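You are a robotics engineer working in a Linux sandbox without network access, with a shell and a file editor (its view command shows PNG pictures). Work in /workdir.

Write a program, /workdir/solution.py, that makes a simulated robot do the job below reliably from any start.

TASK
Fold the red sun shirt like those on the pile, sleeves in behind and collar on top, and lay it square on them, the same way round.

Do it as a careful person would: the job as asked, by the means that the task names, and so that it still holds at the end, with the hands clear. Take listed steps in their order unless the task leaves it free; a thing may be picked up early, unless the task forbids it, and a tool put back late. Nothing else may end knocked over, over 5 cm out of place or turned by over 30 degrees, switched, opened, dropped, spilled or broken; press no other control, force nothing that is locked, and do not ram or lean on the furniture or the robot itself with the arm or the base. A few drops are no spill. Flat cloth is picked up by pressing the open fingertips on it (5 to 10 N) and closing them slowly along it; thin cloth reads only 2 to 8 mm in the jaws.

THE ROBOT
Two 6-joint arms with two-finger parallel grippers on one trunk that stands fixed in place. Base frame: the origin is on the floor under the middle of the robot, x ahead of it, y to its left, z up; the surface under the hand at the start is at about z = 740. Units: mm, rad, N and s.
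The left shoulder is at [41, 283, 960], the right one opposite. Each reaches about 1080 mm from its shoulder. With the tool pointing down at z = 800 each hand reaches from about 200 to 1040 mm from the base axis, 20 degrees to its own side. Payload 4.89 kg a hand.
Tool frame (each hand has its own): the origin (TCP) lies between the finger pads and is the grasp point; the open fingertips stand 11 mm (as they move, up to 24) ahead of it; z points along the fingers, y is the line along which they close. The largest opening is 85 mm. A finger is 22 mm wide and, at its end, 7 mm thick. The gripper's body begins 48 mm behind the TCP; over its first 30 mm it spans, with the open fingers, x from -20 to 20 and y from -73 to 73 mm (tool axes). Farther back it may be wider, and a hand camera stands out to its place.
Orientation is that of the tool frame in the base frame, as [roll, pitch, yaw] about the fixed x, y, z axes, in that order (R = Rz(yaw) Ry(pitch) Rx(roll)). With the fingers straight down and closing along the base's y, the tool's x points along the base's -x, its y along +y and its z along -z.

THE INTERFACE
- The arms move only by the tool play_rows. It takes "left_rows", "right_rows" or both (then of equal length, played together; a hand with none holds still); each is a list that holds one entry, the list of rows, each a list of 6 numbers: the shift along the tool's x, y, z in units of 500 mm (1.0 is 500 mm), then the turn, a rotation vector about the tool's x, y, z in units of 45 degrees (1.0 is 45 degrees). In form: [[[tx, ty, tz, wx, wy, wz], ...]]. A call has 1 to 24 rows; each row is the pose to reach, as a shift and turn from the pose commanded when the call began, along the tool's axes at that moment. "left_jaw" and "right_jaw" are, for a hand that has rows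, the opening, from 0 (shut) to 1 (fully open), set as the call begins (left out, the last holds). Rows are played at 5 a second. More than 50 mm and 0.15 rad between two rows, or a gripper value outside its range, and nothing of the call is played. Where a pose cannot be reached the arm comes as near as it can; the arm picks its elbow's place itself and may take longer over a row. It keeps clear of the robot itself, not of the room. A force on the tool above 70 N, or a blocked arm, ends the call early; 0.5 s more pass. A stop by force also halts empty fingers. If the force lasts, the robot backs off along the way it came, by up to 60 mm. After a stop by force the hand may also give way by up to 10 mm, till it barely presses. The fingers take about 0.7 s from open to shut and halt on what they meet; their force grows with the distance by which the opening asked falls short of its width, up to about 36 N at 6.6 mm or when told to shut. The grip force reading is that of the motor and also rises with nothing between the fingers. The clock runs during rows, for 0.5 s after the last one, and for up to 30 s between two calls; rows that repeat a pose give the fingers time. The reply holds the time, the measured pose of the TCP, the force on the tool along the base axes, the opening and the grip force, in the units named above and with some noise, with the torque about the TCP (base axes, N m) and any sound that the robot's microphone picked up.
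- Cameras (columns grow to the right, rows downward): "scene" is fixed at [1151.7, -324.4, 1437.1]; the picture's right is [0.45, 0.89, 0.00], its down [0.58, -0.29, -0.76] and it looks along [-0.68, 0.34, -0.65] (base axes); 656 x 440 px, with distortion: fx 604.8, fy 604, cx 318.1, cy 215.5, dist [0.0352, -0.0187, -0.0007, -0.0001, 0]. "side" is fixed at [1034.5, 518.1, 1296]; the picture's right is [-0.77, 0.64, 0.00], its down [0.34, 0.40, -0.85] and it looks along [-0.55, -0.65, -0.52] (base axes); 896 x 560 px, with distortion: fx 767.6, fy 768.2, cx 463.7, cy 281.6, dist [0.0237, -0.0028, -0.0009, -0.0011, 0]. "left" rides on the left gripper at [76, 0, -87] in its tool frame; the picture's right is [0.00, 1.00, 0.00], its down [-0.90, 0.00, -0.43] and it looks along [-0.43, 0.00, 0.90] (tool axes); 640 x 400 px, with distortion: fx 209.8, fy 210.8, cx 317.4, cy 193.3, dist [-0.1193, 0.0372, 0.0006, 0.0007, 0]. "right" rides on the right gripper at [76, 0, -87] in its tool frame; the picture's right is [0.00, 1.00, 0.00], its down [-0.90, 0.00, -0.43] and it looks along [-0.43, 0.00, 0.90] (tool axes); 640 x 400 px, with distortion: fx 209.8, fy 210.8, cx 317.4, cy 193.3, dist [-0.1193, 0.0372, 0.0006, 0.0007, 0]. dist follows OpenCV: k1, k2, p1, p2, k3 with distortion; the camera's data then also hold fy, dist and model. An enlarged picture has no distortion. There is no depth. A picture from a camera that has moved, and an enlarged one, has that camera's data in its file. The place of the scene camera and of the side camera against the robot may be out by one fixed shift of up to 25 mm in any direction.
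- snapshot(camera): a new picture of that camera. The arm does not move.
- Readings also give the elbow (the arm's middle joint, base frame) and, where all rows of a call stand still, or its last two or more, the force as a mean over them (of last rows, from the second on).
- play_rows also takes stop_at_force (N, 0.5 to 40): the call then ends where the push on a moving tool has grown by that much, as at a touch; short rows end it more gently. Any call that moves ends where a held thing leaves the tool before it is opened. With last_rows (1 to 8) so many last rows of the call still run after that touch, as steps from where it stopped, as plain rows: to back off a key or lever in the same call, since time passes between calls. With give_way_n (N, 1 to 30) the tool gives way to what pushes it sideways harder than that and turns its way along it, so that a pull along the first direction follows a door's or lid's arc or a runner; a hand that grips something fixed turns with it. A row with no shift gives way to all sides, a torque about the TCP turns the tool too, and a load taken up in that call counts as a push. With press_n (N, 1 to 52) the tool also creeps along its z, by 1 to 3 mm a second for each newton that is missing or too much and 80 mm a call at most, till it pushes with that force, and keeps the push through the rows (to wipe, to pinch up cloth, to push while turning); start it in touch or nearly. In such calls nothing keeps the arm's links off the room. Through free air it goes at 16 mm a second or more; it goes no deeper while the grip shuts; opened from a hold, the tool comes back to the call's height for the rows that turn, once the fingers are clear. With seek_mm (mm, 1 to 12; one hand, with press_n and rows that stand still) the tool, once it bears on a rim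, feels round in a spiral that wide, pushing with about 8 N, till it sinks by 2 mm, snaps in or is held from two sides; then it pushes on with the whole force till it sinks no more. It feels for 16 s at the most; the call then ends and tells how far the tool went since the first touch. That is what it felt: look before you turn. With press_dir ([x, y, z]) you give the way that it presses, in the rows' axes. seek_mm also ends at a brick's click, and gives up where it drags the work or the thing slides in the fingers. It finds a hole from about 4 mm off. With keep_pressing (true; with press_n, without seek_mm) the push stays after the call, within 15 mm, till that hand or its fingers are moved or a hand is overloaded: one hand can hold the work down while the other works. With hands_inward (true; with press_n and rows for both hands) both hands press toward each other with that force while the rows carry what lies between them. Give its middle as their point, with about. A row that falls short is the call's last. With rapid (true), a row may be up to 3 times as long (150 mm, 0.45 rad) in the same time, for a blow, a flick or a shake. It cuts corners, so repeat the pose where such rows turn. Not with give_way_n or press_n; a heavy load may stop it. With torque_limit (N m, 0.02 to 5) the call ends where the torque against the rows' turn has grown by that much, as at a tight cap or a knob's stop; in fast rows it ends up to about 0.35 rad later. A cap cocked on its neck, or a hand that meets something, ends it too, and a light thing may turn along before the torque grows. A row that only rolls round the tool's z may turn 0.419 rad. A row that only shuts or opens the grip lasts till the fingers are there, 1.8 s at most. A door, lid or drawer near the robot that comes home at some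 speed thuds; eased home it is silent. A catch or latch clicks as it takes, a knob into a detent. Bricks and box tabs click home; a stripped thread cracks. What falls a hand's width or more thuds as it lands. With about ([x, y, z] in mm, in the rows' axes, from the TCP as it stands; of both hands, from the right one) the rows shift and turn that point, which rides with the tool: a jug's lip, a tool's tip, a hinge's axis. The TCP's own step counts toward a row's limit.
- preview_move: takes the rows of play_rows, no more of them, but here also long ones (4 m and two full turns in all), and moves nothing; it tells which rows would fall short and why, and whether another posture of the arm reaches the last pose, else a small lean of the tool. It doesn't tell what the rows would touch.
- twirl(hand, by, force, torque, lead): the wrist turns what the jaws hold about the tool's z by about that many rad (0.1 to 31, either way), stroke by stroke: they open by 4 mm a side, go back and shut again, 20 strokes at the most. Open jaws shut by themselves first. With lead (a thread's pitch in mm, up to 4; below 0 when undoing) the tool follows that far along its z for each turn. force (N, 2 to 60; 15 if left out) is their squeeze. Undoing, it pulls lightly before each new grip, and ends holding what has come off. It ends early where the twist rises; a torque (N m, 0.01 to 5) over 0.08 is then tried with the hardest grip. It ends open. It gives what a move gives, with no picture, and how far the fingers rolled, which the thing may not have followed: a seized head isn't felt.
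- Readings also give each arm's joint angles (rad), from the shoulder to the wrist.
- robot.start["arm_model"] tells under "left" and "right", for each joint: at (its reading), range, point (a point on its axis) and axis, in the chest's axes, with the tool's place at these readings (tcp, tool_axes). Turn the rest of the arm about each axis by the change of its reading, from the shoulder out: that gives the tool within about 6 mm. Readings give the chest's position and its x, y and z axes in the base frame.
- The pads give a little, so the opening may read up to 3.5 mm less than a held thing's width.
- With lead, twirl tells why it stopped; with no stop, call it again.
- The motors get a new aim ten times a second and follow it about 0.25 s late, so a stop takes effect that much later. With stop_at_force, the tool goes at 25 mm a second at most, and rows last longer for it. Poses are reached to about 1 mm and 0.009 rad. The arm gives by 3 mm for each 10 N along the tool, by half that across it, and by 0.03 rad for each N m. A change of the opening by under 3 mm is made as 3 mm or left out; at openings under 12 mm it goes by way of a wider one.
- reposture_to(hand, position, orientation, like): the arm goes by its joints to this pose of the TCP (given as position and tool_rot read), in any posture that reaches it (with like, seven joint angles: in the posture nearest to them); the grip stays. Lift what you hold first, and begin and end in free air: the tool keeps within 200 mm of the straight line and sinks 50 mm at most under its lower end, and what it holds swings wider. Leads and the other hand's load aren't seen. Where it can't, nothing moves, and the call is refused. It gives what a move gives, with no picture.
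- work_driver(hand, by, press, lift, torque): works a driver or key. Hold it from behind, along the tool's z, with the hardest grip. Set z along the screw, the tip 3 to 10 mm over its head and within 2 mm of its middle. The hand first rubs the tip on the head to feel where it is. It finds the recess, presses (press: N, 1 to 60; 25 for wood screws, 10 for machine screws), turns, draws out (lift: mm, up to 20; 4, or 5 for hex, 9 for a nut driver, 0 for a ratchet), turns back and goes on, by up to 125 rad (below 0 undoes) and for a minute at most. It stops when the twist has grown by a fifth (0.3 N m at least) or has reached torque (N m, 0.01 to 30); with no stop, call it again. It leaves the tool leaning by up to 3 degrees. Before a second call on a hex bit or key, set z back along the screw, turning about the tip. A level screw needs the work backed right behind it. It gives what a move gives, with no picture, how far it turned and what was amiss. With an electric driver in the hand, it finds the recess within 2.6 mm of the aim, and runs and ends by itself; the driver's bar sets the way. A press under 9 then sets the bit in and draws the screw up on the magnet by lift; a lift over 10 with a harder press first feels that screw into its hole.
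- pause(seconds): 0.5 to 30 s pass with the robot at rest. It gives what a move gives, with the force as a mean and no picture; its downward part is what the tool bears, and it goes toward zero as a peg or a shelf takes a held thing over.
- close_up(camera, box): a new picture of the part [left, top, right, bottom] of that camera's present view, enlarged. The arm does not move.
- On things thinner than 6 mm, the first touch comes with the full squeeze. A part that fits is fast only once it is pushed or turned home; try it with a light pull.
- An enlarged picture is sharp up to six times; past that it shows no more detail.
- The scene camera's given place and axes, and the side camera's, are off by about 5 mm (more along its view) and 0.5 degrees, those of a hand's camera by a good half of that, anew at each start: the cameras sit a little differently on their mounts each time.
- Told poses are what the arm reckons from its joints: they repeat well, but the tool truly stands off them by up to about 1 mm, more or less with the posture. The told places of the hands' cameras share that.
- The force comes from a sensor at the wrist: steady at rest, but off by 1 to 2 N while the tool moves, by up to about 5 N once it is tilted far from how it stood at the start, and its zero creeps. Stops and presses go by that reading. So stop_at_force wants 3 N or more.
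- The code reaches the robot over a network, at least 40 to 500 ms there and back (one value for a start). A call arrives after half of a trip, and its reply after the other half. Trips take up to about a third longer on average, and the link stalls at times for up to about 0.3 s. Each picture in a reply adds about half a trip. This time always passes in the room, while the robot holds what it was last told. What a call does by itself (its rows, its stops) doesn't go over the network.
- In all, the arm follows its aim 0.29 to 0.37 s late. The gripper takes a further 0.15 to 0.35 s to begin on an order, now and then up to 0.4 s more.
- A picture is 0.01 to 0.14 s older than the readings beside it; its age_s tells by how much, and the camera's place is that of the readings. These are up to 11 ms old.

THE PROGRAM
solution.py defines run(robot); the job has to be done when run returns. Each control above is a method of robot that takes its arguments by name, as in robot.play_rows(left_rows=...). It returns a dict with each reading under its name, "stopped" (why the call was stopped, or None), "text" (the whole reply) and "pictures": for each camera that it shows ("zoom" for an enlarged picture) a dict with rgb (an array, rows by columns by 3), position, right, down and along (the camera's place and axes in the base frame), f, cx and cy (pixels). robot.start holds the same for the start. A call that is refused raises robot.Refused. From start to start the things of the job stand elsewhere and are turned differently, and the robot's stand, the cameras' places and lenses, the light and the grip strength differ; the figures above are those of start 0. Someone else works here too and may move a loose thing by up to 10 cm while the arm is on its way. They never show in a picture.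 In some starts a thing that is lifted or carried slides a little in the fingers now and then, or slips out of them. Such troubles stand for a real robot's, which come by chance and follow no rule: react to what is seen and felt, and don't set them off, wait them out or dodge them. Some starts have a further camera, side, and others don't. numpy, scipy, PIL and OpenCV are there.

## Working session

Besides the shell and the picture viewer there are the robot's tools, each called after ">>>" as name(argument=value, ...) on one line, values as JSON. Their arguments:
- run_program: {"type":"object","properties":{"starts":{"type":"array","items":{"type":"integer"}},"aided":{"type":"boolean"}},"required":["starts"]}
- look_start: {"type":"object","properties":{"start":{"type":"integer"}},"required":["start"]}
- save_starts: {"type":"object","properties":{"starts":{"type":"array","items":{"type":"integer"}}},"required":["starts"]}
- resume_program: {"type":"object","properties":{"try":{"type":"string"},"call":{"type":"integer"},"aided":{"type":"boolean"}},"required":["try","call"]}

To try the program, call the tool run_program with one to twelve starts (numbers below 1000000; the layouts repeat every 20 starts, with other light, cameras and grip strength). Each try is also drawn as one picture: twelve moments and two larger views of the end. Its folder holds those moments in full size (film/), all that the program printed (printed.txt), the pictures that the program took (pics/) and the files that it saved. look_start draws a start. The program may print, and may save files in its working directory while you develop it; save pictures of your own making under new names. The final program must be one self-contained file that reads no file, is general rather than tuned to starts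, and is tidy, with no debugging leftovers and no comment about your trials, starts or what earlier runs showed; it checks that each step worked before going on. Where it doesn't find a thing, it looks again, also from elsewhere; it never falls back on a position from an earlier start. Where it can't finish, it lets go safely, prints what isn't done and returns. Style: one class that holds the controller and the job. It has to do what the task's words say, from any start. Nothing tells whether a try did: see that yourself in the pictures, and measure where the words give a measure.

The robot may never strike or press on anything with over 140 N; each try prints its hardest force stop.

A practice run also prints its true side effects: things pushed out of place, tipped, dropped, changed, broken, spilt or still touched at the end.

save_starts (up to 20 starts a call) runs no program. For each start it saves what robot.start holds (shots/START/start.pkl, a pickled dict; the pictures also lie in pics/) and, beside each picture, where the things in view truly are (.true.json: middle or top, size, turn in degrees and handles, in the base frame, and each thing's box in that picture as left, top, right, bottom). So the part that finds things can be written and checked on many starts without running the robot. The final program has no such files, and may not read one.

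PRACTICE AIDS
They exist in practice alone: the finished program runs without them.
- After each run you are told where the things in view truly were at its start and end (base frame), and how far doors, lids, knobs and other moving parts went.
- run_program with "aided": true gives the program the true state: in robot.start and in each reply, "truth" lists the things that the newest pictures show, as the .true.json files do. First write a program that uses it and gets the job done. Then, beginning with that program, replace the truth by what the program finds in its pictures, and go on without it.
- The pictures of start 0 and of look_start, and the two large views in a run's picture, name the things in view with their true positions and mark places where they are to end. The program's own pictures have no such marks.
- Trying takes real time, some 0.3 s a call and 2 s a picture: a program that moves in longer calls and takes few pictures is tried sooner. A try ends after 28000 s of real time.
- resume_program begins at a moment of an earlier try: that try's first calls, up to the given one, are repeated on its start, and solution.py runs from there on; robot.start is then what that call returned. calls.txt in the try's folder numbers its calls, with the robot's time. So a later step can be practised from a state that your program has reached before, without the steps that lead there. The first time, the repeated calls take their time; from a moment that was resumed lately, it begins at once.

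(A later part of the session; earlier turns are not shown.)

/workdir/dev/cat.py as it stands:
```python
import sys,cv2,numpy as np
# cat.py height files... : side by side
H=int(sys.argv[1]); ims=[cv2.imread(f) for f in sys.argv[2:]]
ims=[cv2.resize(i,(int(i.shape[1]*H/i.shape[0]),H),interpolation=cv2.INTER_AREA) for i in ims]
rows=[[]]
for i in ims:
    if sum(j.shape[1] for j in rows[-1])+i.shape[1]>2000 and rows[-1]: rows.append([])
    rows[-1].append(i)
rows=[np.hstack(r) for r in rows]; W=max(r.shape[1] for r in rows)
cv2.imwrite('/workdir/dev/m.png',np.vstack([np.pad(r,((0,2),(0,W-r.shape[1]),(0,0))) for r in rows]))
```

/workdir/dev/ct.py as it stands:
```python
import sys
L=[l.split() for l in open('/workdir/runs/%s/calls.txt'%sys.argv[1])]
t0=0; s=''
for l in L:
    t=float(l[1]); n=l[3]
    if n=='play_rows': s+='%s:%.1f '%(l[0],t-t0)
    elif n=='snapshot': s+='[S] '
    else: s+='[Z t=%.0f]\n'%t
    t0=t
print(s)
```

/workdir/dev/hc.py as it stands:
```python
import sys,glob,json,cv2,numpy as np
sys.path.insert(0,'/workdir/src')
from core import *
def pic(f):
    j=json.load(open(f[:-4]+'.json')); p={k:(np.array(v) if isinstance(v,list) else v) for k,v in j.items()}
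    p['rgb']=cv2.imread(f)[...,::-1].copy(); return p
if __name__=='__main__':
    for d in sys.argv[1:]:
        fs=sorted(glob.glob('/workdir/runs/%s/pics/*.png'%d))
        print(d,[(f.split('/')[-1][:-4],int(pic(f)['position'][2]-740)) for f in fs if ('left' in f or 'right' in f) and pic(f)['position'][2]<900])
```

>>> run_program(starts=[500,502,505,506,509,510,511,513,514,515,517,518])

```text
start 500: the program ran to its end; ended at 840 s after 311 calls; force stops 0; side effects: none; picture: runs/053_start500/film.png
truly, at the start (base frame, mm): red sun shirt middle [822.0, 9.0, 766.0], its own corners (two of the hem, then the upper outer ends) [[840.0, 1.0, 741.0], [806.0, 60.0, 741.0], [784.0, 96.0, 745.0], [888.0, -64.0, 741.0]], the middle of its top edge [822.0, 124.0, 741.0], 24% lying open; folded sun shirt middle [832.0, -353.0, 771.0], turned -72.0 degrees; folded sun shirt middle [845.0, -353.0, 750.0], turned -74.0 degrees
truly, at the end (base frame, mm): red sun shirt middle [815.0, -355.0, 796.0], its own corners (two of the hem, then the upper outer ends) [[915.0, -313.0, 789.0], [926.0, -336.0, 784.0], [823.0, -330.0, 816.0], [826.0, -315.0, 796.0]], the middle of its top edge [913.0, -318.0, 797.0], 25% lying open; folded sun shirt middle [832.0, -353.0, 771.0], turned -72.0 degrees; folded sun shirt middle [845.0, -353.0, 750.0], turned -74.0 degrees

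start 502: the program ran to its end; ended at 328 s after 158 calls; force stops 0; side effects: none; picture: runs/053_start502/film.png
truly, at the start (base frame, mm): red sun shirt middle [822.0, 9.0, 766.0], its own corners (two of the hem, then the upper outer ends) [[840.0, 1.0, 741.0], [806.0, 60.0, 741.0], [784.0, 96.0, 745.0], [888.0, -64.0, 741.0]], the middle of its top edge [822.0, 124.0, 741.0], 24% lying open; folded sun shirt middle [881.0, -309.0, 771.0], turned -121.0 degrees
truly, at the end (base frame, mm): red sun shirt middle [881.0, -301.0, 796.0], its own corners (two of the hem, then the upper outer ends) [[994.0, -307.0, 785.0], [936.0, -379.0, 787.0], [872.0, -356.0, 793.0], [907.0, -306.0, 787.0]], the middle of its top edge [970.0, -362.0, 783.0], 28% lying open; folded sun shirt middle [882.0, -306.0, 771.0], turned -121.0 degrees; folded sun shirt middle [875.0, -308.0, 750.0], turned -124.0 degrees

start 505: the program ran to its end; ended at 324 s after 149 calls; force stops 0; side effects: none; picture: runs/053_start505/film.png
truly, at the start (base frame, mm): red sun shirt middle [822.0, 9.0, 766.0], its own corners (two of the hem, then the upper outer ends) [[840.0, 1.0, 741.0], [806.0, 60.0, 741.0], [784.0, 96.0, 745.0], [888.0, -64.0, 741.0]], the middle of its top edge [822.0, 124.0, 741.0], 24% lying open; folded sun shirt middle [857.0, -288.0, 771.0], turned -102.0 degrees; folded sun shirt middle [865.0, -301.0, 750.0], turned -105.0 degrees
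truly, at the end (base frame, mm): red sun shirt middle [840.0, -287.0, 799.0], its own corners (two of the hem, then the upper outer ends) [[956.0, -235.0, 783.0], [923.0, -345.0, 788.0], [842.0, -322.0, 809.0], [872.0, -294.0, 792.0]], the middle of its top edge [938.0, -324.0, 799.0], 25% lying open; folded sun shirt middle [855.0, -286.0, 771.0], turned -101.0 degrees; folded sun shirt middle [857.0, -298.0, 750.0], turned -104.0 degrees

start 506: the program ran to its end; ended at 793 s after 319 calls; force stops 0; side effects: none; picture: runs/053_start506/film.png
truly, at the start (base frame, mm): red sun shirt middle [822.0, 9.0, 766.0], its own corners (two of the hem, then the upper outer ends) [[840.0, 1.0, 741.0], [806.0, 60.0, 741.0], [784.0, 96.0, 745.0], [888.0, -64.0, 741.0]], the middle of its top edge [822.0, 124.0, 741.0], 24% lying open; folded sun shirt middle [859.0, -299.0, 771.0], turned -83.0 degrees; folded sun shirt middle [873.0, -301.0, 750.0], turned -86.0 degrees
truly, at the end (base frame, mm): red sun shirt middle [869.0, -293.0, 796.0], its own corners (two of the hem, then the upper outer ends) [[953.0, -240.0, 785.0], [962.0, -311.0, 785.0], [906.0, -327.0, 797.0], [929.0, -284.0, 804.0]], the middle of its top edge [971.0, -279.0, 783.0], 26% lying open; folded sun shirt middle [864.0, -294.0, 771.0], turned -81.0 degrees; folded sun shirt middle [872.0, -297.0, 750.0], turned -84.0 degrees

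start 509: the program ran to its end; ended at 305 s after 136 calls; force stops 0; side effects: none; picture: runs/053_start509/film.png
truly, at the start (base frame, mm): red sun shirt middle [822.0, 9.0, 766.0], its own corners (two of the hem, then the upper outer ends) [[840.0, 1.0, 741.0], [806.0, 60.0, 741.0], [784.0, 96.0, 745.0], [888.0, -64.0, 741.0]], the middle of its top edge [822.0, 124.0, 741.0], 24% lying open; folded sun shirt middle [842.0, -252.0, 771.0], turned -75.0 degrees; folded sun shirt middle [855.0, -251.0, 750.0], turned -78.0 degrees
truly, at the end (base frame, mm): red sun shirt middle [826.0, -253.0, 796.0], its own corners (two of the hem, then the upper outer ends) [[908.0, -173.0, 786.0], [927.0, -241.0, 792.0], [853.0, -219.0, 793.0], [864.0, -283.0, 791.0]], the middle of its top edge [927.0, -232.0, 799.0], 25% lying open; folded sun shirt middle [842.0, -252.0, 771.0], turned -75.0 degrees; folded sun shirt middle [855.0, -251.0, 750.0], turned -78.0 degrees

start 510: the program ran to its end; ended at 311 s after 149 calls; force stops 0; side effects: none; picture: runs/053_start510/film.png
truly, at the start (base frame, mm): red sun shirt middle [822.0, 9.0, 766.0], its own corners (two of the hem, then the upper outer ends) [[840.0, 1.0, 741.0], [806.0, 60.0, 741.0], [784.0, 96.0, 745.0], [888.0, -64.0, 741.0]], the middle of its top edge [822.0, 124.0, 741.0], 24% lying open; folded sun shirt middle [907.0, -271.0, 771.0], turned -97.0 degrees
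truly, at the end (base frame, mm): red sun shirt middle [885.0, -265.0, 797.0], its own corners (two of the hem, then the upper outer ends) [[1000.0, -253.0, 790.0], [982.0, -289.0, 789.0], [904.0, -241.0, 803.0], [898.0, -292.0, 790.0]], the middle of its top edge [992.0, -266.0, 796.0], 25% lying open; folded sun shirt middle [903.0, -268.0, 771.0], turned -96.0 degrees; folded sun shirt middle [904.0, -282.0, 750.0], turned -99.0 degrees

start 511: the program ran to its end; ended at 453 s after 182 calls; force stops 0; side effects: none; picture: runs/053_start511/film.png
truly, at the start (base frame, mm): red sun shirt middle [822.0, 9.0, 766.0], its own corners (two of the hem, then the upper outer ends) [[840.0, 1.0, 741.0], [806.0, 60.0, 741.0], [784.0, 96.0, 745.0], [888.0, -64.0, 741.0]], the middle of its top edge [822.0, 124.0, 741.0], 24% lying open; folded sun shirt middle [846.0, -310.0, 771.0], turned -64.0 degrees
truly, at the end (base frame, mm): red sun shirt middle [838.0, -315.0, 797.0], its own corners (two of the hem, then the upper outer ends) [[923.0, -240.0, 786.0], [947.0, -300.0, 791.0], [844.0, -359.0, 805.0], [856.0, -315.0, 799.0]], the middle of its top edge [929.0, -270.0, 806.0], 25% lying open; folded sun shirt middle [846.0, -310.0, 771.0], turned -64.0 degrees; folded sun shirt middle [859.0, -315.0, 750.0], turned -67.0 degrees

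start 513: the program ran to its end; ended at 487 s after 207 calls; force stops 0; side effects: none; picture: runs/053_start513/film.png
truly, at the start (base frame, mm): red sun shirt middle [822.0, 9.0, 766.0], its own corners (two of the hem, then the upper outer ends) [[840.0, 1.0, 741.0], [806.0, 60.0, 741.0], [784.0, 96.0, 745.0], [888.0, -64.0, 741.0]], the middle of its top edge [822.0, 124.0, 741.0], 24% lying open; folded sun shirt middle [908.0, -233.0, 771.0], turned -74.0 degrees
truly, at the end (base frame, mm): red sun shirt middle [897.0, -234.0, 796.0], its own corners (two of the hem, then the upper outer ends) [[985.0, -171.0, 792.0], [998.0, -209.0, 792.0], [911.0, -191.0, 794.0], [908.0, -267.0, 796.0]], the middle of its top edge [1000.0, -212.0, 798.0], 25% lying open; folded sun shirt middle [908.0, -233.0, 771.0], turned -74.0 degrees; folded sun shirt middle [921.0, -232.0, 750.0], turned -76.0 degrees

start 514: the program ran to its end; ended at 626 s after 276 calls; force stops 0; side effects: none; picture: runs/053_start514/film.png
truly, at the start (base frame, mm): red sun shirt middle [822.0, 9.0, 766.0], its own corners (two of the hem, then the upper outer ends) [[840.0, 1.0, 741.0], [806.0, 60.0, 741.0], [784.0, 96.0, 745.0], [888.0, -64.0, 741.0]], the middle of its top edge [822.0, 124.0, 741.0], 24% lying open; folded sun shirt middle [804.0, -246.0, 771.0], turned -78.0 degrees; folded sun shirt middle [818.0, -245.0, 750.0], turned -80.0 degrees
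truly, at the end (base frame, mm): red sun shirt middle [792.0, -253.0, 797.0], its own corners (two of the hem, then the upper outer ends) [[889.0, -189.0, 785.0], [894.0, -256.0, 788.0], [821.0, -250.0, 799.0], [809.0, -285.0, 791.0]], the middle of its top edge [891.0, -233.0, 805.0], 24% lying open; folded sun shirt middle [804.0, -246.0, 771.0], turned -78.0 degrees; folded sun shirt middle [818.0, -245.0, 750.0], turned -80.0 degrees

start 515: the program ran to its end; ended at 386 s after 172 calls; force stops 0; side effects: none; picture: runs/053_start515/film.png
truly, at the start (base frame, mm): red sun shirt middle [822.0, 9.0, 766.0], its own corners (two of the hem, then the upper outer ends) [[840.0, 1.0, 741.0], [806.0, 60.0, 741.0], [784.0, 96.0, 745.0], [888.0, -64.0, 741.0]], the middle of its top edge [822.0, 124.0, 741.0], 24% lying open; folded sun shirt middle [874.0, -269.0, 771.0], turned -86.0 degrees; folded sun shirt middle [887.0, -274.0, 750.0], turned -89.0 degrees
truly, at the end (base frame, mm): red sun shirt middle [867.0, -265.0, 798.0], its own corners (two of the hem, then the upper outer ends) [[961.0, -230.0, 786.0], [960.0, -280.0, 786.0], [890.0, -267.0, 794.0], [882.0, -281.0, 790.0]], the middle of its top edge [979.0, -254.0, 783.0], 26% lying open; folded sun shirt middle [876.0, -265.0, 771.0], turned -84.0 degrees; folded sun shirt middle [883.0, -271.0, 750.0], turned -87.0 degrees

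start 517: the program ran to its end; ended at 1007 s after 444 calls; force stops 0; side effects: none; picture: runs/053_start517/film.png
truly, at the start (base frame, mm): red sun shirt middle [822.0, 9.0, 766.0], its own corners (two of the hem, then the upper outer ends) [[840.0, 1.0, 741.0], [806.0, 60.0, 741.0], [784.0, 96.0, 745.0], [888.0, -64.0, 741.0]], the middle of its top edge [822.0, 124.0, 741.0], 24% lying open; folded sun shirt middle [921.0, -265.0, 771.0], turned -107.0 degrees; folded sun shirt middle [928.0, -275.0, 750.0], turned -110.0 degrees
truly, at the end (base frame, mm): red sun shirt middle [908.0, -252.0, 796.0], its own corners (two of the hem, then the upper outer ends) [[1020.0, -232.0, 788.0], [1005.0, -312.0, 785.0], [945.0, -233.0, 799.0], [928.0, -268.0, 787.0]], the middle of its top edge [1012.0, -271.0, 790.0], 26% lying open; folded sun shirt middle [924.0, -253.0, 771.0], turned -102.0 degrees; folded sun shirt middle [918.0, -261.0, 750.0], turned -104.0 degrees

start 518: the program ran to its end; ended at 367 s after 165 calls; force stops 0; side effects: none; picture: runs/053_start518/film.png
truly, at the start (base frame, mm): red sun shirt middle [822.0, 9.0, 766.0], its own corners (two of the hem, then the upper outer ends) [[840.0, 1.0, 741.0], [806.0, 60.0, 741.0], [784.0, 96.0, 745.0], [888.0, -64.0, 741.0]], the middle of its top edge [822.0, 124.0, 741.0], 24% lying open; folded sun shirt middle [839.0, -335.0, 771.0], turned -108.0 degrees; folded sun shirt middle [846.0, -344.0, 750.0], turned -111.0 degrees
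truly, at the end (base frame, mm): red sun shirt middle [835.0, -329.0, 797.0], its own corners (two of the hem, then the upper outer ends) [[943.0, -314.0, 783.0], [920.0, -389.0, 785.0], [839.0, -329.0, 798.0], [852.0, -309.0, 800.0]], the middle of its top edge [931.0, -364.0, 800.0], 25% lying open; folded sun shirt middle [842.0, -334.0, 771.0], turned -107.0 degrees; folded sun shirt middle [837.0, -340.0, 750.0], turned -110.0 degrees
```

```bash
cd /workdir/dev; python3 fin.py 053 500:832,-353,-72 502:882,-306,-121 505:855,-286,-101 506:864,-294,-81 509:842,-252,-75 510:903,-268,-96 511:846,-310,-64 513:908,-233,-74 514:804,-246,-78 515:876,-265,-84 517:924,-253,-102 518:842,-334,-107
python3 - <<'E'
import numpy as np
D={500:((832,-353,-72),(815,-355),(913,-318),[(915,-313),(926,-336)]),502:((882,-306,-121),(881,-301),(970,-362),[(994,-307),(936,-379)]),505:((855,-286,-101),(840,-287),(938,-324),[(956,-235),(923,-345)]),506:((864,-294,-81),(869,-293),(971,-279),[(953,-240),(962,-311)]),509:((842,-252,-75),(826,-253),(927,-232),[(908,-173),(927,-241)]),510:((903,-268,-96),(885,-265),(992,-266),[(1000,-253),(982,-289)]),511:((846,-310,-64),(838,-315),(929,-270),[(923,-240),(947,-300)]),513:((908,-233,-74),(897,-234),(1000,-212),[(985,-171),(998,-209)]),514:((804,-246,-78),(792,-253),(891,-233),[(889,-189),(894,-256)]),515:((876,-265,-84),(867,-265),(979,-254),[(961,-230),(960,-280)]),517:((924,-253,-102),(908,-252),(1012,-271),[(1020,-232),(1005,-312)]),518:((842,-334,-107),(835,-329),(931,-364),[(943,-314),(920,-389)])}
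for k,(p,m,n,h) in D.items():
    a=np.radians(p[2]+90); R=np.array([[np.cos(a),np.sin(a)],[-np.sin(a),np.cos(a)]]); f=lambda x:R@(np.array(x)-p[:2])
    print(k,'middle',f(m).round(),'neck-101.5',(f(n)-[101.5,0]).round(),'hem corners',[f(x).round().tolist() for x in h])
E
```

```text
500 middle [-17.   3.] neck-101.5 [-14.   8.] hem corners [[91.0, 12.0], [95.0, -13.0]]
502 middle [-3.  4.] neck-101.5 [ 3. -3.] hem corners [[97.0, 57.0], [84.0, -35.0]]
505 middle [-15.  -4.] neck-101.5 [-13. -21.] hem corners [[89.0, 69.0], [78.0, -45.0]]
506 middle [5. 0.] neck-101.5 [ 7. -2.] hem corners [[96.0, 39.0], [94.0, -32.0]]
509 middle [-16.   3.] neck-101.5 [-14.  -3.] hem corners [[84.0, 59.0], [85.0, -11.0]]
510 middle [-18.   1.] neck-101.5 [-13.  11.] hem corners [[95.0, 25.0], [81.0, -13.0]]
511 middle [-9. -1.] neck-101.5 [-9. -0.] hem corners [[100.0, 29.0], [95.0, -35.0]]
513 middle [-11.   2.] neck-101.5 [-7. -5.] hem corners [[91.0, 38.0], [93.0, -2.0]]
514 middle [-13.  -4.] neck-101.5 [-14.  -5.] hem corners [[95.0, 38.0], [86.0, -28.0]]
515 middle [-9.  1.] neck-101.5 [2. 0.] hem corners [[88.0, 26.0], [82.0, -24.0]]
517 middle [-16.  -2.] neck-101.5 [-12.   1.] hem corners [[90.0, 41.0], [91.0, -41.0]]
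518 middle [-8.  3.] neck-101.5 [-8. -3.] hem corners [[91.0, 49.0], [91.0, -30.0]]
```

View /workdir/dev/m.png

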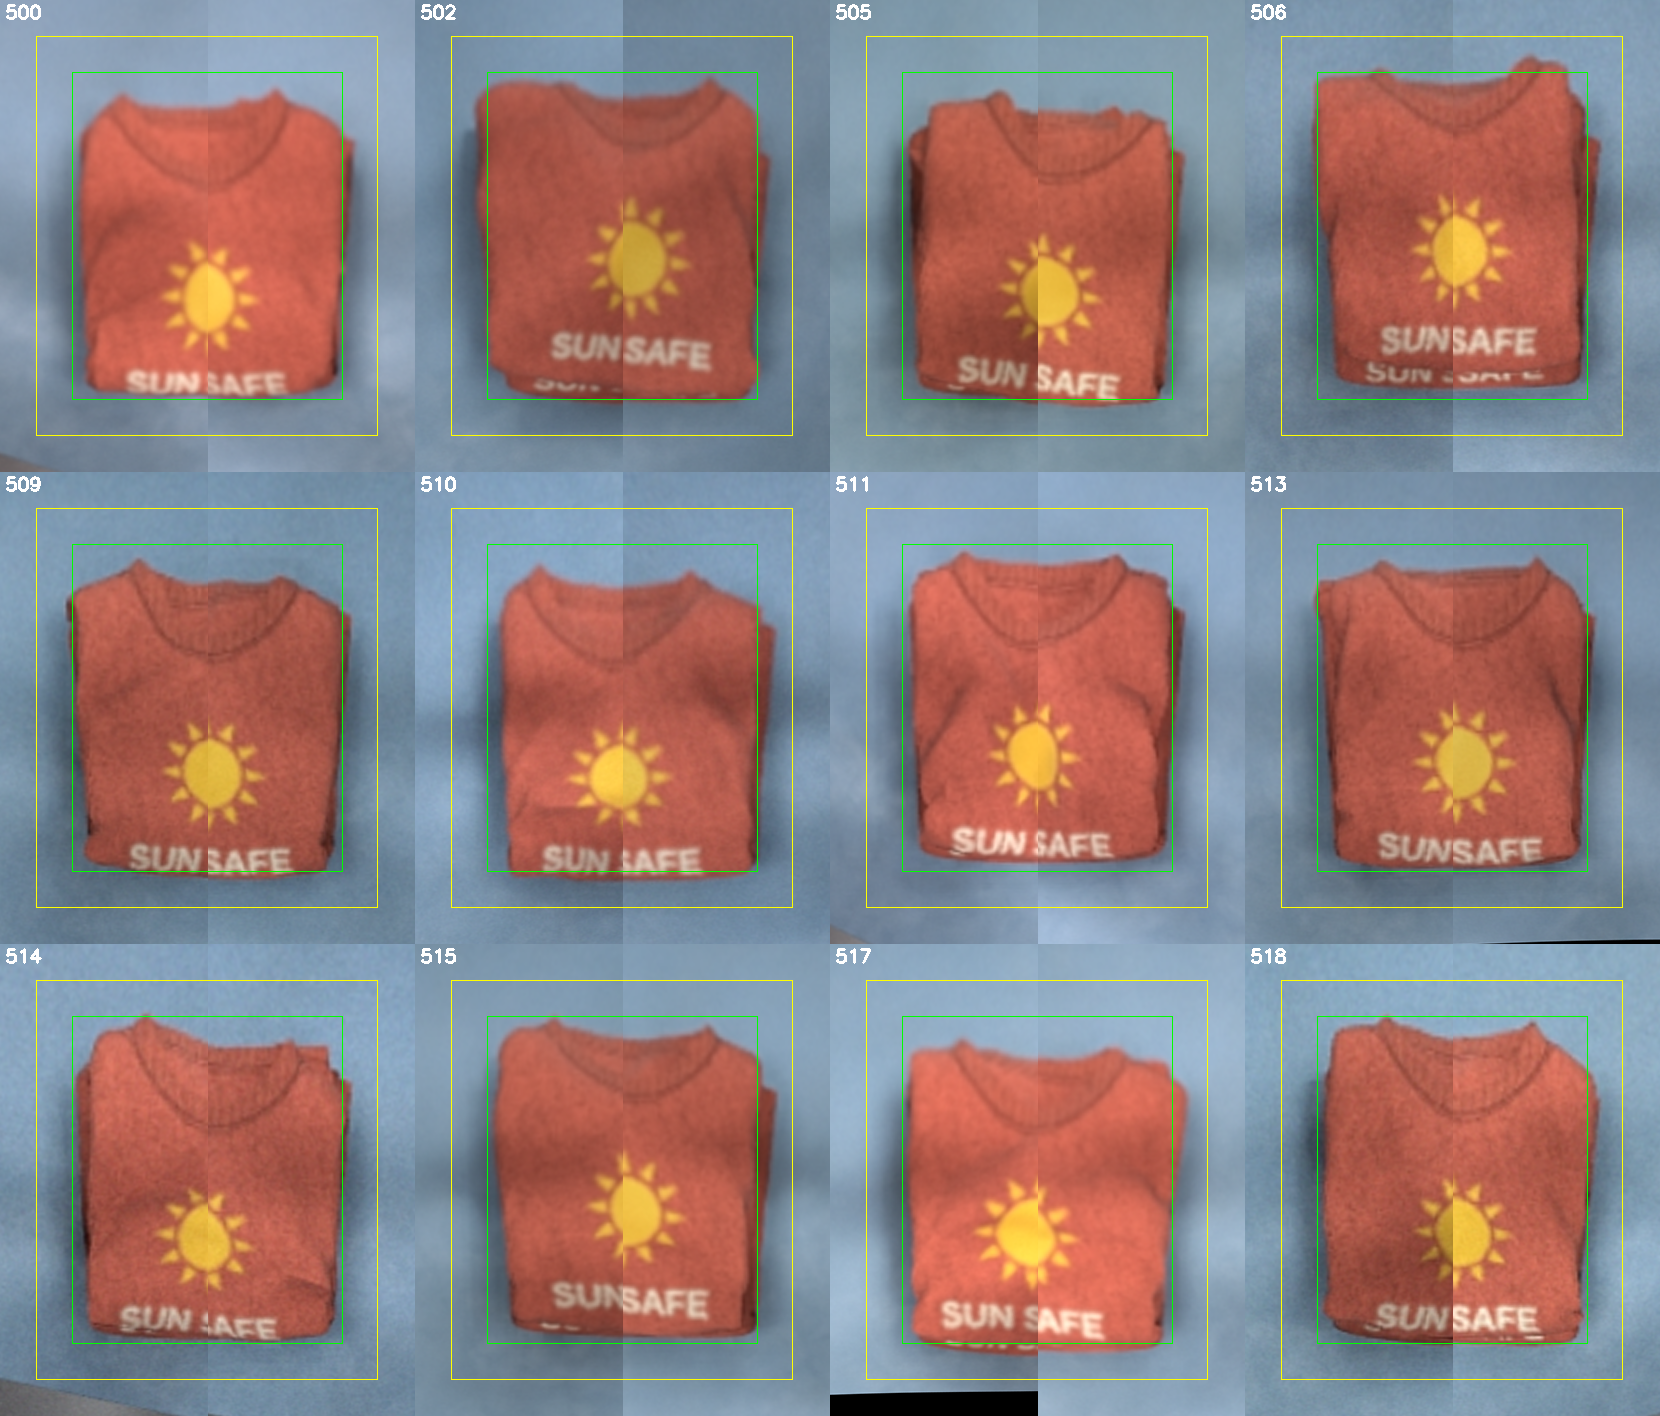

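```bash
cd /workdir && cat runs/053_start5*/printed.txt | head; for s in 500 506 514 517 511 513; do echo "== $s"; python3 dev/ct.py 053_start$s | cut -c1-520; done; cd dev; python3 rej.py 053_start500 053_start506 053_start514 053_start517 | grep top; cp m.png rej.png; cd ..; python3 dev/cat.py 170 $(ls runs/053_start500/pics/*zoom.png | sort -V) $(ls runs/053_start506/pics/*zoom.png | sort -V) $(ls runs/053_start514/pics/*zoom.png | sort -V) $(ls runs/053_start517/pics/*zoom.png | sort -V); for s in 500 506 514 517; do ls runs/053_start$s/pics/*zoom.png | wc -l; done
```

```text
== 500
1:2.1 [S] [S] 4:2.1 [S] 6:2.2 [S] 8:2.7 9:2.6 10:1.5 11:2.3 12:1.9 [S] [Z t=21]
15:4.6 16:2.3 17:2.9 18:2.6 19:5.9 20:3.2 21:1.9 22:1.5 23:3.2 [S] [Z t=50]
26:4.1 27:1.6 28:2.4 29:2.1 30:2.4 31:6.3 32:4.2 33:3.2 34:6.1 35:2.1 36:2.2 37:1.7 38:3.0 [S] [Z t=93]
41:3.9 42:1.4 43:2.4 44:2.5 45:2.4 46:6.3 47:2.2 48:1.2 49:2.3 50:2.8 51:3.6 52:2.4 53:6.2 54:6.0 55:2.3 56:2.2 57:1.5 58:4.8 [S] [Z t=151]
61:4.8 62:1.5 63:2.4 64:6.4 65:2.5 66:6.3 67:3.5 68:2.0 69:1.5 70:4.1 71:3.2 72:3.3 73:1.5 74:2.8 75:1.5 76:3.1 [S] [Z t=202]
79:5.9 80:2.3 81:2.4 82:2.4 83:2.5 84:3.5 85:3.7 86:1.8 87:1.5 88:4.0 [S] [Z t=233]
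91:4.4 92:2.4 93:2.6 94:6.3 95:2.8 96:3.8 97:5.8 98:2.1 99:1.6 100:4.7 [S] 102:5.6 [S] 104:3.0 [S] 106:2.0 [S] 108:3.4 [S] 110:5.6 [S] 112:4.9 113:1.4 114:2.6 115:3.2 116:2.6 117:2.5 118:6.1 119:3.5 120:5.3 121:1.8 122:2.8 123:5.1 124:4.7 [S] 126:2.2 [S] 128:1.9 [S] 130:2.6 [S] 132:1.6 133:1.5 [S] 135:2.1 [S] 137:2.3 138:1.4 139:3.5 140:2.7 141:3.1 142:5.7 143:2.1 144:1.5 145:3.8 [S] 147:2.1 [S] 149:3.3 [S] [Z t=387]
152:3.8 153:1.6 154:2.1 155:6.3 156:2.8 157:1.3 158:2.1 159:3.2 160:2.4 161:2.1 162:3.7 163:4.4 164:5.9 165:2.0 166:1.9 167:1.7 168:3.2 [S] [Z t=439]
171:3.2 172:1.5 173:2.9 174:1.9 175:6.0 176:3.3 177:2.0 178:1.5 179:3.1 [S] [Z t=465]
182:5.0 183:2.3 184:2.3 185:2.3 186:2.3 187:6.3 188:2.9 189:1.3 190:2.1 191:6.3 192:2.6 193:1.3 194:2.0 195:6.3 196:3.8 197:3.1 198:6.2 199:2.0 200:2.1 201:1.6 202:3.3 [S] [Z t=534]
205:3.6 206:1.5 207:2.4 208:2.4 209:2.6 210:2.9 211:2.5 212:1.3 213:2.4 214:2.7 215:3.7 216:2.6 217:5.9 218:2.1 219:3.1 220:1.8 221:3.1 [S] [Z t=582]
224:4.5 225:2.3 226:2.4 227:2.5 228:2.3 229:2.6 230:3.7 231:2.1 232:7.0 233:6.8 234:3.1 235:2.9 236:1.5 237:4.7 [S] [Z t=632]
240:5.6 241:1.4 242:2.4 243:2.3 244:2.5 245:6.4 246:4.2 247:2.2 248:1.4 249:4.1 250:3.3 251:3.3 252:1.5 253:2.9 254:1.4 255:4.0 [S] [Z t=682]
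258:5.6 259:1.5 260:2.4 261:6.3 262:2.5 263:6.3 264:4.6 265:2.1 266:1.5 267:4.2 [S] [Z t=720]
270:3.8 271:1.5 272:2.5 273:2.1 274:2.8 275:6.3 276:5.9 277:2.2 278:2.3 279:5.6 [S] 281:5.8 [S] 283:2.1 [S] 285:2.1 [S] 287:2.5 [S] 289:4.6 [S] 291:5.7 292:2.4 293:2.5 294:3.5 295:2.6 296:3.2 297:6.0 298:4.2 299:5.9 300:1.8 301:2.8 302:5.9 303:4.7 [S] 305:2.1 [S] 307:2.2 [S] 309:3.4 [S] 311:3.7 
== 506
1:2.0 [S] [S] 4:2.0 [S] 6:1.9 [S] 8:2.5 9:2.3 10:1.3 11:2.1 12:1.7 [S] [Z t=18]
15:3.8 16:1.3 17:2.8 18:2.3 19:5.7 20:3.1 21:1.9 22:1.3 23:3.0 [S] [Z t=44]
26:4.8 27:1.3 28:2.3 29:2.7 30:2.2 31:2.3 32:3.7 33:3.2 34:6.8 35:2.0 36:1.9 37:1.6 38:3.0 [S] [Z t=83]
41:3.4 42:1.3 43:2.9 44:2.7 45:5.8 46:2.7 47:1.7 48:1.3 49:3.0 [S] [Z t=108]
52:3.6 53:1.3 54:2.2 55:2.1 56:2.3 57:2.5 58:2.7 59:1.2 60:2.0 61:1.9 62:4.1 63:2.9 64:5.7 65:2.0 66:1.9 67:2.4 68:2.9 [S] [Z t=153]
71:4.8 72:2.2 73:2.4 74:1.7 75:2.1 76:2.6 77:2.3 78:1.1 79:1.9 80:1.9 81:4.4 82:2.7 83:5.8 84:1.9 85:1.9 86:1.5 87:3.3 [S] [Z t=198]
90:4.4 91:2.2 92:2.3 93:2.3 94:2.2 95:2.5 96:3.3 97:2.3 98:6.4 99:5.8 100:2.1 101:1.7 102:1.4 103:4.5 [S] [Z t=242]
106:5.1 107:1.4 108:2.3 109:2.1 110:2.1 111:2.3 112:5.6 113:2.2 114:6.1 115:4.8 116:2.8 117:1.3 118:4.6 [S] [Z t=286]
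121:3.1 122:1.3 123:2.9 124:6.1 125:6.0 126:3.5 127:1.9 128:1.3 129:3.0 [S] [Z t=316]
132:4.3 133:1.3 134:2.3 135:2.7 136:2.3 137:2.3 138:4.2 139:3.0 140:6.6 141:1.9 142:1.9 143:1.5 144:3.8 [S] [Z t=354]
147:4.4 148:2.1 149:2.3 150:6.3 151:2.4 152:1.0 153:2.2 154:2.4 155:2.1 156:2.7 157:3.8 158:2.6 159:5.8 160:1.9 161:1.8 162:1.5 163:3.0 [S] [Z t=404]
166:3.5 167:1.3 168:2.3 169:6.1 170:2.2 171:2.3 172:4.2 173:2.2 174:6.2 175:4.7 176:1.9 177:1.3 178:4.5 [S] [Z t=447]
181:5.1 182:1.3 183:2.3 184:2.4 185:2.0 186:2.3 187:4.7 188:2.5 189:6.0 190:4.3 191:1.9 192:1.5 193:4.5 [S] [Z t=489]
196:4.3 197:1.3 198:2.0 199:2.5 200:2.4 201:2.3 202:4.8 203:2.9 204:5.8 205:1.9 206:1.9 207:1.7 208:3.7 [S] [Z t=527]
211:3.4 212:2.2 213:2.3 214:3.1 215:2.1 216:2.3 217:4.6 218:2.1 219:7.0 220:6.6 221:2.1 222:1.9 223:1.4 224:5.6 [S] [Z t=574]
227:5.4 228:1.3 229:2.2 230:2.1 231:2.3 232:6.1 233:3.5 234:1.9 235:1.3 236:3.9 237:3.2 238:3.1 239:1.3 240:2.7 241:1.3 242:3.8 [S] [Z t=621]
245:5.4 246:2.3 247:2.2 248:6.1 249:2.4 250:2.5 251:3.6 252:1.9 253:1.3 254:4.8 [S] [Z t=654]
257:3.3 258:1.4 259:2.3 260:2.3 261:2.7 262:6.1 263:5.7 264:1.7 265:1.5 266:4.6 [S] 268:4.1 [S] 270:1.8 [S] 272:2.6 273:3.0 274:1.3 275:2.7 276:1.4 277:2.1 [S] 279:1.9 [S] 281:1.7 [S] 283:2.3 [S] 285:4.8 [S] 287:5.3 288:2.2 289:2.5 290:2.1 291:2.4 292:2.5 293:6.2 294:2.8 295:4.9 296:1.9 297:2.6 298:4.6 299:4.7 [S] 301:2.8 [S] 303:1.8 [S] 305:3.1 [S] 307:3.2 308:3.5 309:1.1 310:1.7 311:2.3 [S] 313:1.9 [S] 315:1.8 [S] 317:3.2 [S] 319:2.0 
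== 514
1:2.4 [S] [S] 4:1.3 [S] 6:1.6 [S] 8:2.2 9:2.1 10:1.1 11:2.2 12:1.5 [S] [Z t=15]
15:3.1 16:1.2 17:2.5 18:2.4 19:5.6 20:2.9 21:1.8 22:1.1 23:2.8 [S] [Z t=39]
26:4.6 27:2.1 28:2.0 29:2.1 30:2.0 31:6.0 32:2.4 33:0.9 34:1.9 35:2.1 36:3.6 37:2.8 38:5.6 39:1.6 40:1.7 41:1.4 42:2.8 [S] [Z t=85]
45:3.3 46:1.2 47:2.0 48:2.2 49:2.0 50:2.4 51:3.1 52:2.0 53:6.1 54:5.7 55:2.1 56:1.7 57:1.2 58:4.4 [S] [Z t=124]
61:4.4 62:1.1 63:2.0 64:2.4 65:2.0 66:6.0 67:3.4 68:1.7 69:1.2 70:3.7 71:2.9 72:2.9 73:1.2 74:2.5 75:1.2 76:2.7 [S] [Z t=166]
79:1.9 [S] [Z t=168]
82:3.1 83:1.2 84:2.6 85:6.0 86:5.6 87:3.3 88:1.8 89:1.1 90:2.8 [S] [Z t=196]
93:4.2 94:2.1 95:2.0 96:2.6 97:2.1 98:2.1 99:3.2 100:3.0 101:5.6 102:1.5 103:1.8 104:1.3 105:2.8 [S] [Z t=230]
108:3.6 109:1.1 110:2.0 111:2.0 112:1.9 113:6.0 114:1.9 115:1.0 116:1.7 117:3.2 118:3.9 119:2.3 120:5.8 121:1.5 122:1.8 123:1.3 124:3.0 [S] [Z t=274]
127:3.4 128:1.2 129:2.1 130:2.1 131:2.0 132:2.4 133:3.1 134:1.8 135:5.9 136:5.6 137:2.1 138:1.7 139:1.3 140:4.3 [S] [Z t=314]
143:5.4 144:2.1 145:1.9 146:2.1 147:2.0 148:2.3 149:5.2 150:2.5 151:5.5 152:1.8 153:1.7 154:1.4 155:2.7 [S] [Z t=350]
158:4.5 159:2.1 160:2.0 161:2.1 162:1.9 163:2.1 164:3.6 165:1.8 166:6.0 167:6.5 168:2.1 169:2.7 170:1.2 171:4.4 [S] [Z t=394]
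174:4.7 175:1.1 176:1.8 177:2.2 178:2.1 179:2.5 180:4.4 181:2.3 182:5.6 183:1.8 184:1.7 185:1.4 186:2.9 [S] [Z t=428]
189:3.6 190:1.1 191:2.1 192:1.7 193:1.9 194:2.2 195:3.5 196:1.6 197:6.1 198:5.7 199:2.1 200:1.8 201:1.1 202:4.4 [S] [Z t=468]
205:4.5 206:1.2 207:2.0 208:6.0 209:2.1 210:5.9 211:3.6 212:1.8 213:1.1 214:3.8 215:2.9 216:2.9 217:1.2 218:2.5 219:1.2 220:2.9 [S] [Z t=513]
223:4.3 224:1.1 225:2.0 226:2.5 227:2.2 228:2.8 229:4.1 230:1.8 231:1.1 232:3.8 [S] [Z t=539]
235:3.2 236:1.1 237:2.3 238:1.9 239:2.4 240:2.2 241:5.5 242:1.7 243:1.2 244:4.4 [S] 246:4.6 [S] 248:1.7 [S] 250:1.4 [S] 252:2.0 [S] 254:3.9 [S] 256:4.2 257:1.2 258:2.2 259:1.8 260:2.2 261:2.9 262:5.8 263:2.8 264:4.8 265:1.7 266:2.4 267:4.4 268:4.3 [S] 270:1.6 [S] 272:1.4 [S] 274:2.1 [S] 276:1.2 
== 517
1:1.9 [S] [S] 4:1.7 [S] 6:1.6 [S] 8:2.3 9:2.0 10:1.1 11:1.9 12:2.1 [S] [Z t=16]
15:3.5 16:1.2 17:2.5 18:1.9 19:5.5 20:3.1 21:1.7 22:1.1 23:2.7 [S] [Z t=39]
26:3.6 27:1.1 28:2.1 29:2.5 30:2.1 31:2.1 32:3.7 33:2.9 34:5.7 35:1.7 36:1.7 37:1.3 38:2.7 [S] [Z t=73]
41:4.1 42:1.9 43:2.1 44:5.9 45:2.0 46:2.5 47:4.0 48:1.5 49:6.0 50:6.3 51:3.0 52:1.6 53:1.3 54:4.5 [S] [Z t=120]
57:4.5 58:1.2 59:1.8 60:5.9 61:2.4 62:0.9 63:1.6 64:2.1 65:2.0 66:5.9 67:2.4 68:0.9 69:1.8 70:2.1 71:4.9 72:2.8 73:5.6 74:1.7 75:1.7 76:1.4 77:2.7 [S] [Z t=177]
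80:4.0 81:1.9 82:2.1 83:5.9 84:2.1 85:0.9 86:1.8 87:5.9 88:1.9 89:1.0 90:1.9 91:2.7 92:1.9 93:2.1 94:2.3 95:1.0 96:1.8 97:2.3 98:2.3 99:1.1 100:1.8 101:2.3 102:3.9 103:1.5 104:6.0 105:6.4 106:1.9 107:2.7 108:1.9 109:4.4 [S] [Z t=257]
112:4.2 113:1.1 114:1.8 115:2.1 116:2.1 117:1.9 118:4.1 119:2.4 120:5.6 121:1.7 122:1.7 123:1.5 124:2.7 [S] [Z t=290]
127:4.0 128:1.9 129:2.1 130:2.3 131:1.9 132:2.3 133:4.4 134:1.6 135:6.6 136:6.7 137:2.0 138:1.7 139:1.2 140:4.3 [S] [Z t=334]
143:4.5 144:1.1 145:2.0 146:2.1 147:2.1 148:2.1 149:3.5 150:1.7 151:1.1 152:3.7 153:3.0 154:3.0 155:1.0 156:2.5 157:1.2 158:2.8 [S] [Z t=371]
161:5.2 162:1.9 163:2.0 164:2.5 165:2.1 166:1.7 167:4.1 168:1.7 169:1.1 170:3.8 [S] [Z t=398]
173:3.9 174:1.9 175:2.2 176:2.1 177:2.5 178:2.1 179:5.5 180:1.5 181:1.3 182:4.3 [S] 184:4.3 [S] 186:1.7 [S] 188:3.7 189:2.9 190:1.1 191:2.5 192:1.1 193:1.9 [S] 195:1.6 [S] 197:2.3 [S] 199:2.8 [S] 201:3.4 [S] 203:5.2 204:1.1 205:2.3 206:1.9 207:2.2 208:2.7 209:6.7 210:1.8 211:4.7 212:1.5 213:2.4 214:4.7 215:4.6 [S] 217:1.7 [S] 219:1.5 [S] 221:2.9 [S] 223:1.0 224:1.9 [S] 226:1.6 [S] 228:3.2 229:1.1 230:3.0 231:5.9 232:2.7 233:4.8 234:1.7 235:1.1 236:3.3 [S] 238:1.6 [S] 240:2.4 241:3.9 242:0.8 243:1.5 244:1.7 245:1.3 
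249:2.7 250:1.2 251:2.7 252:2.3 253:5.5 254:2.9 255:1.7 256:1.1 257:2.7 [S] [Z t=575]
260:3.6 261:1.1 262:1.9 263:2.2 264:2.2 265:2.1 266:3.5 267:2.6 268:5.7 269:1.7 270:1.7 271:1.4 272:2.8 [S] [Z t=608]
275:3.1 276:1.1 277:2.7 278:2.5 279:5.6 280:3.7 281:1.6 282:1.1 283:2.8 [S] [Z t=632]
286:4.0 287:1.9 288:2.0 289:5.9 290:2.4 291:0.9 292:1.9 293:5.9 294:2.5 295:0.9 296:1.9 297:5.9 298:2.1 299:2.1 300:4.0 301:2.4 302:5.6 303:1.6 304:1.7 305:1.3 306:2.9 [S] [Z t=692]
309:3.6 310:1.1 311:2.1 312:5.9 313:2.3 314:0.9 315:1.9 316:5.9 317:2.4 318:1.0 319:2.0 320:2.7 321:1.9 322:5.9 323:4.4 324:2.4 325:5.5 326:1.7 327:2.5 328:1.3 329:3.6 [S] [Z t=754]
332:4.0 333:2.0 334:2.0 335:5.9 336:2.4 337:0.9 338:2.0 339:2.1 340:1.9 341:2.3 342:3.3 343:1.9 344:6.7 345:5.5 346:2.1 347:1.7 348:1.9 349:4.3 [S] [Z t=807]
352:4.3 353:1.1 354:2.1 355:5.9 356:2.2 357:5.9 358:3.9 359:1.7 360:1.1 361:3.7 362:2.9 363:3.0 364:1.1 365:2.5 366:1.0 367:3.0 [S] [Z t=853]
370:5.1 371:1.3 372:2.0 373:5.8 374:2.2 375:1.7 376:4.2 377:2.6 378:1.1 379:3.7 [S] [Z t=883]
382:3.3 383:1.1 384:2.3 385:2.1 386:2.4 387:2.1 388:5.5 389:1.7 390:1.3 391:4.4 [S] 393:4.2 [S] 395:1.6 [S] 397:3.6 398:2.9 399:1.1 400:2.5 401:1.1 402:1.9 [S] 404:2.5 [S] 406:1.5 [S] 408:2.8 [S] 410:3.4 [S] 412:3.8 413:1.3 414:2.3 415:1.9 416:2.3 417:2.6 418:5.9 419:1.7 420:4.7 421:1.7 422:2.4 423:4.1 424:4.5 [S] 426:1.8 [S] 428:2.2 [S] 430:2.9 [S] 432:2.9 433:3.9 434:1.0 435:1.5 436:2.1 [S] 438:1.8 [S] 440:1.6 [S] 442:2.9 [S] 444:3.0 
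== 511
1:2.5 [S] [S] 4:2.0 [S] 6:1.9 [S] 8:2.5 9:2.1 10:1.3 11:2.4 12:1.7 [S] [Z t=19]
15:3.6 16:1.5 17:2.6 18:2.8 19:5.7 20:3.2 21:1.9 22:1.3 23:2.9 [S] [Z t=45]
26:4.1 27:1.3 28:2.2 29:2.3 30:2.2 31:2.3 32:4.6 33:3.0 34:5.8 35:1.5 36:2.6 37:1.7 38:3.8 [S] [Z t=83]
41:4.6 42:1.3 43:2.2 44:2.6 45:2.3 46:6.1 47:2.1 48:1.1 49:2.2 50:6.1 51:2.3 52:1.1 53:2.2 54:2.6 55:3.4 56:2.5 57:5.7 58:2.0 59:1.9 60:1.5 61:3.8 [S] [Z t=144]
64:3.5 65:2.3 66:2.3 67:2.9 68:2.2 69:2.3 70:3.5 71:1.8 72:7.0 73:5.8 74:2.3 75:1.9 76:2.2 77:4.7 [S] [Z t=189]
80:5.7 81:1.4 82:2.1 83:1.9 84:2.3 85:2.4 86:6.1 87:3.1 88:6.0 89:2.7 90:1.9 91:1.7 92:3.1 [S] [Z t=230]
95:4.3 96:2.2 97:2.3 98:2.3 99:2.1 100:2.3 101:4.2 102:1.9 103:7.0 104:6.6 105:2.3 106:1.9 107:2.2 108:4.7 [S] [Z t=278]
111:5.5 112:1.3 113:2.3 114:1.9 115:2.3 116:2.1 117:3.0 118:1.9 119:1.3 120:4.0 121:3.0 122:3.2 123:1.3 124:2.7 125:1.3 126:3.9 [S] [Z t=319]
129:4.6 130:2.2 131:2.1 132:2.7 133:2.3 134:6.1 135:4.3 136:2.1 137:1.3 138:3.9 [S] [Z t=352]
141:3.3 142:1.4 143:2.4 144:1.9 145:2.7 146:2.7 147:5.8 148:1.9 149:1.4 150:4.6 [S] 152:5.5 [S] 154:2.1 [S] 156:1.7 [S] 158:2.5 [S] 160:5.3 [S] 162:4.6 163:1.3 164:2.5 165:2.2 166:2.4 167:1.9 168:6.1 169:3.1 170:4.9 171:1.9 172:2.6 173:5.8 174:4.7 [S] 176:1.9 [S] 178:2.6 [S] 180:2.3 [S] 182:1.9 
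== 513
1:2.6 [S] [S] 4:1.7 [S] 6:1.6 [S] 8:2.3 9:2.0 10:2.0 11:2.1 12:2.2 [S] [Z t=18]
15:3.6 16:1.1 17:2.6 18:6.0 19:5.6 20:2.9 21:1.7 22:1.2 23:3.3 [S] [Z t=46]
26:4.5 27:2.0 28:2.2 29:2.3 30:2.0 31:1.9 32:3.7 33:3.3 34:5.8 35:1.5 36:1.7 37:1.4 38:3.6 [S] [Z t=82]
41:3.7 42:1.3 43:2.7 44:2.3 45:5.6 46:3.1 47:1.7 48:1.2 49:3.3 [S] [Z t=108]
52:3.8 53:1.2 54:2.1 55:1.7 56:2.2 57:2.3 58:2.1 59:0.9 60:2.0 61:2.3 62:3.2 63:2.4 64:5.6 65:1.5 66:1.7 67:1.5 68:3.6 [S] [Z t=148]
71:3.7 72:2.0 73:2.7 74:1.7 75:5.6 76:3.0 77:1.7 78:1.2 79:3.3 [S] [Z t=173]
82:4.6 83:1.3 84:2.1 85:5.9 86:3.1 87:0.9 88:2.0 89:6.0 90:2.1 91:2.1 92:3.2 93:2.8 94:5.8 95:1.5 96:1.8 97:1.4 98:3.7 [S] [Z t=224]
101:4.5 102:2.0 103:2.2 104:2.7 105:1.9 106:2.2 107:3.6 108:2.6 109:5.7 110:1.8 111:1.7 112:1.3 113:3.7 [S] [Z t=260]
116:4.5 117:2.0 118:2.1 119:5.9 120:2.1 121:1.0 122:2.0 123:2.3 124:1.9 125:2.2 126:3.6 127:2.1 128:6.4 129:5.8 130:2.8 131:1.7 132:1.3 133:4.6 [S] [Z t=315]
136:5.2 137:1.2 138:2.1 139:5.9 140:2.2 141:5.9 142:4.2 143:1.8 144:1.1 145:3.7 146:3.0 147:3.0 148:1.1 149:2.5 150:1.2 151:3.6 [S] [Z t=363]
154:5.2 155:2.0 156:2.0 157:2.2 158:2.1 159:2.3 160:5.1 161:1.9 162:1.2 163:3.7 [S] [Z t=391]
166:3.2 167:1.1 168:2.2 169:2.2 170:2.4 171:3.0 172:5.5 173:1.7 174:1.5 175:4.5 [S] 177:4.7 [S] 179:1.6 [S] 181:1.5 [S] 183:2.1 [S] 185:4.6 [S] 187:5.1 188:2.0 189:2.3 190:2.1 191:2.4 192:1.9 193:6.0 194:3.4 195:4.7 196:2.5 197:2.6 198:4.3 199:4.3 [S] 201:1.6 [S] 203:1.5 [S] 205:2.9 [S] 207:3.2 
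053_start500 162 top 68.0 offset [-1. -6.] -2.6
053_start500 357 top 76.5 offset [-7.  2.] -2.2
053_start506 352 top 69.5 offset [19. -5.] -0.9
053_start506 365 top 70.5 offset [42. -1.] 1.3
053_start514 318 top 77.0 offset [-5.  1.] -6.3
053_start517 260 top 80.0 offset [-11.   6.] -3.6
053_start517 269 top 79.0 offset [-11.   6.] -3.6
053_start517 481 top 74.5 offset [-3.  7.] -3.1
14
17
16
19
```

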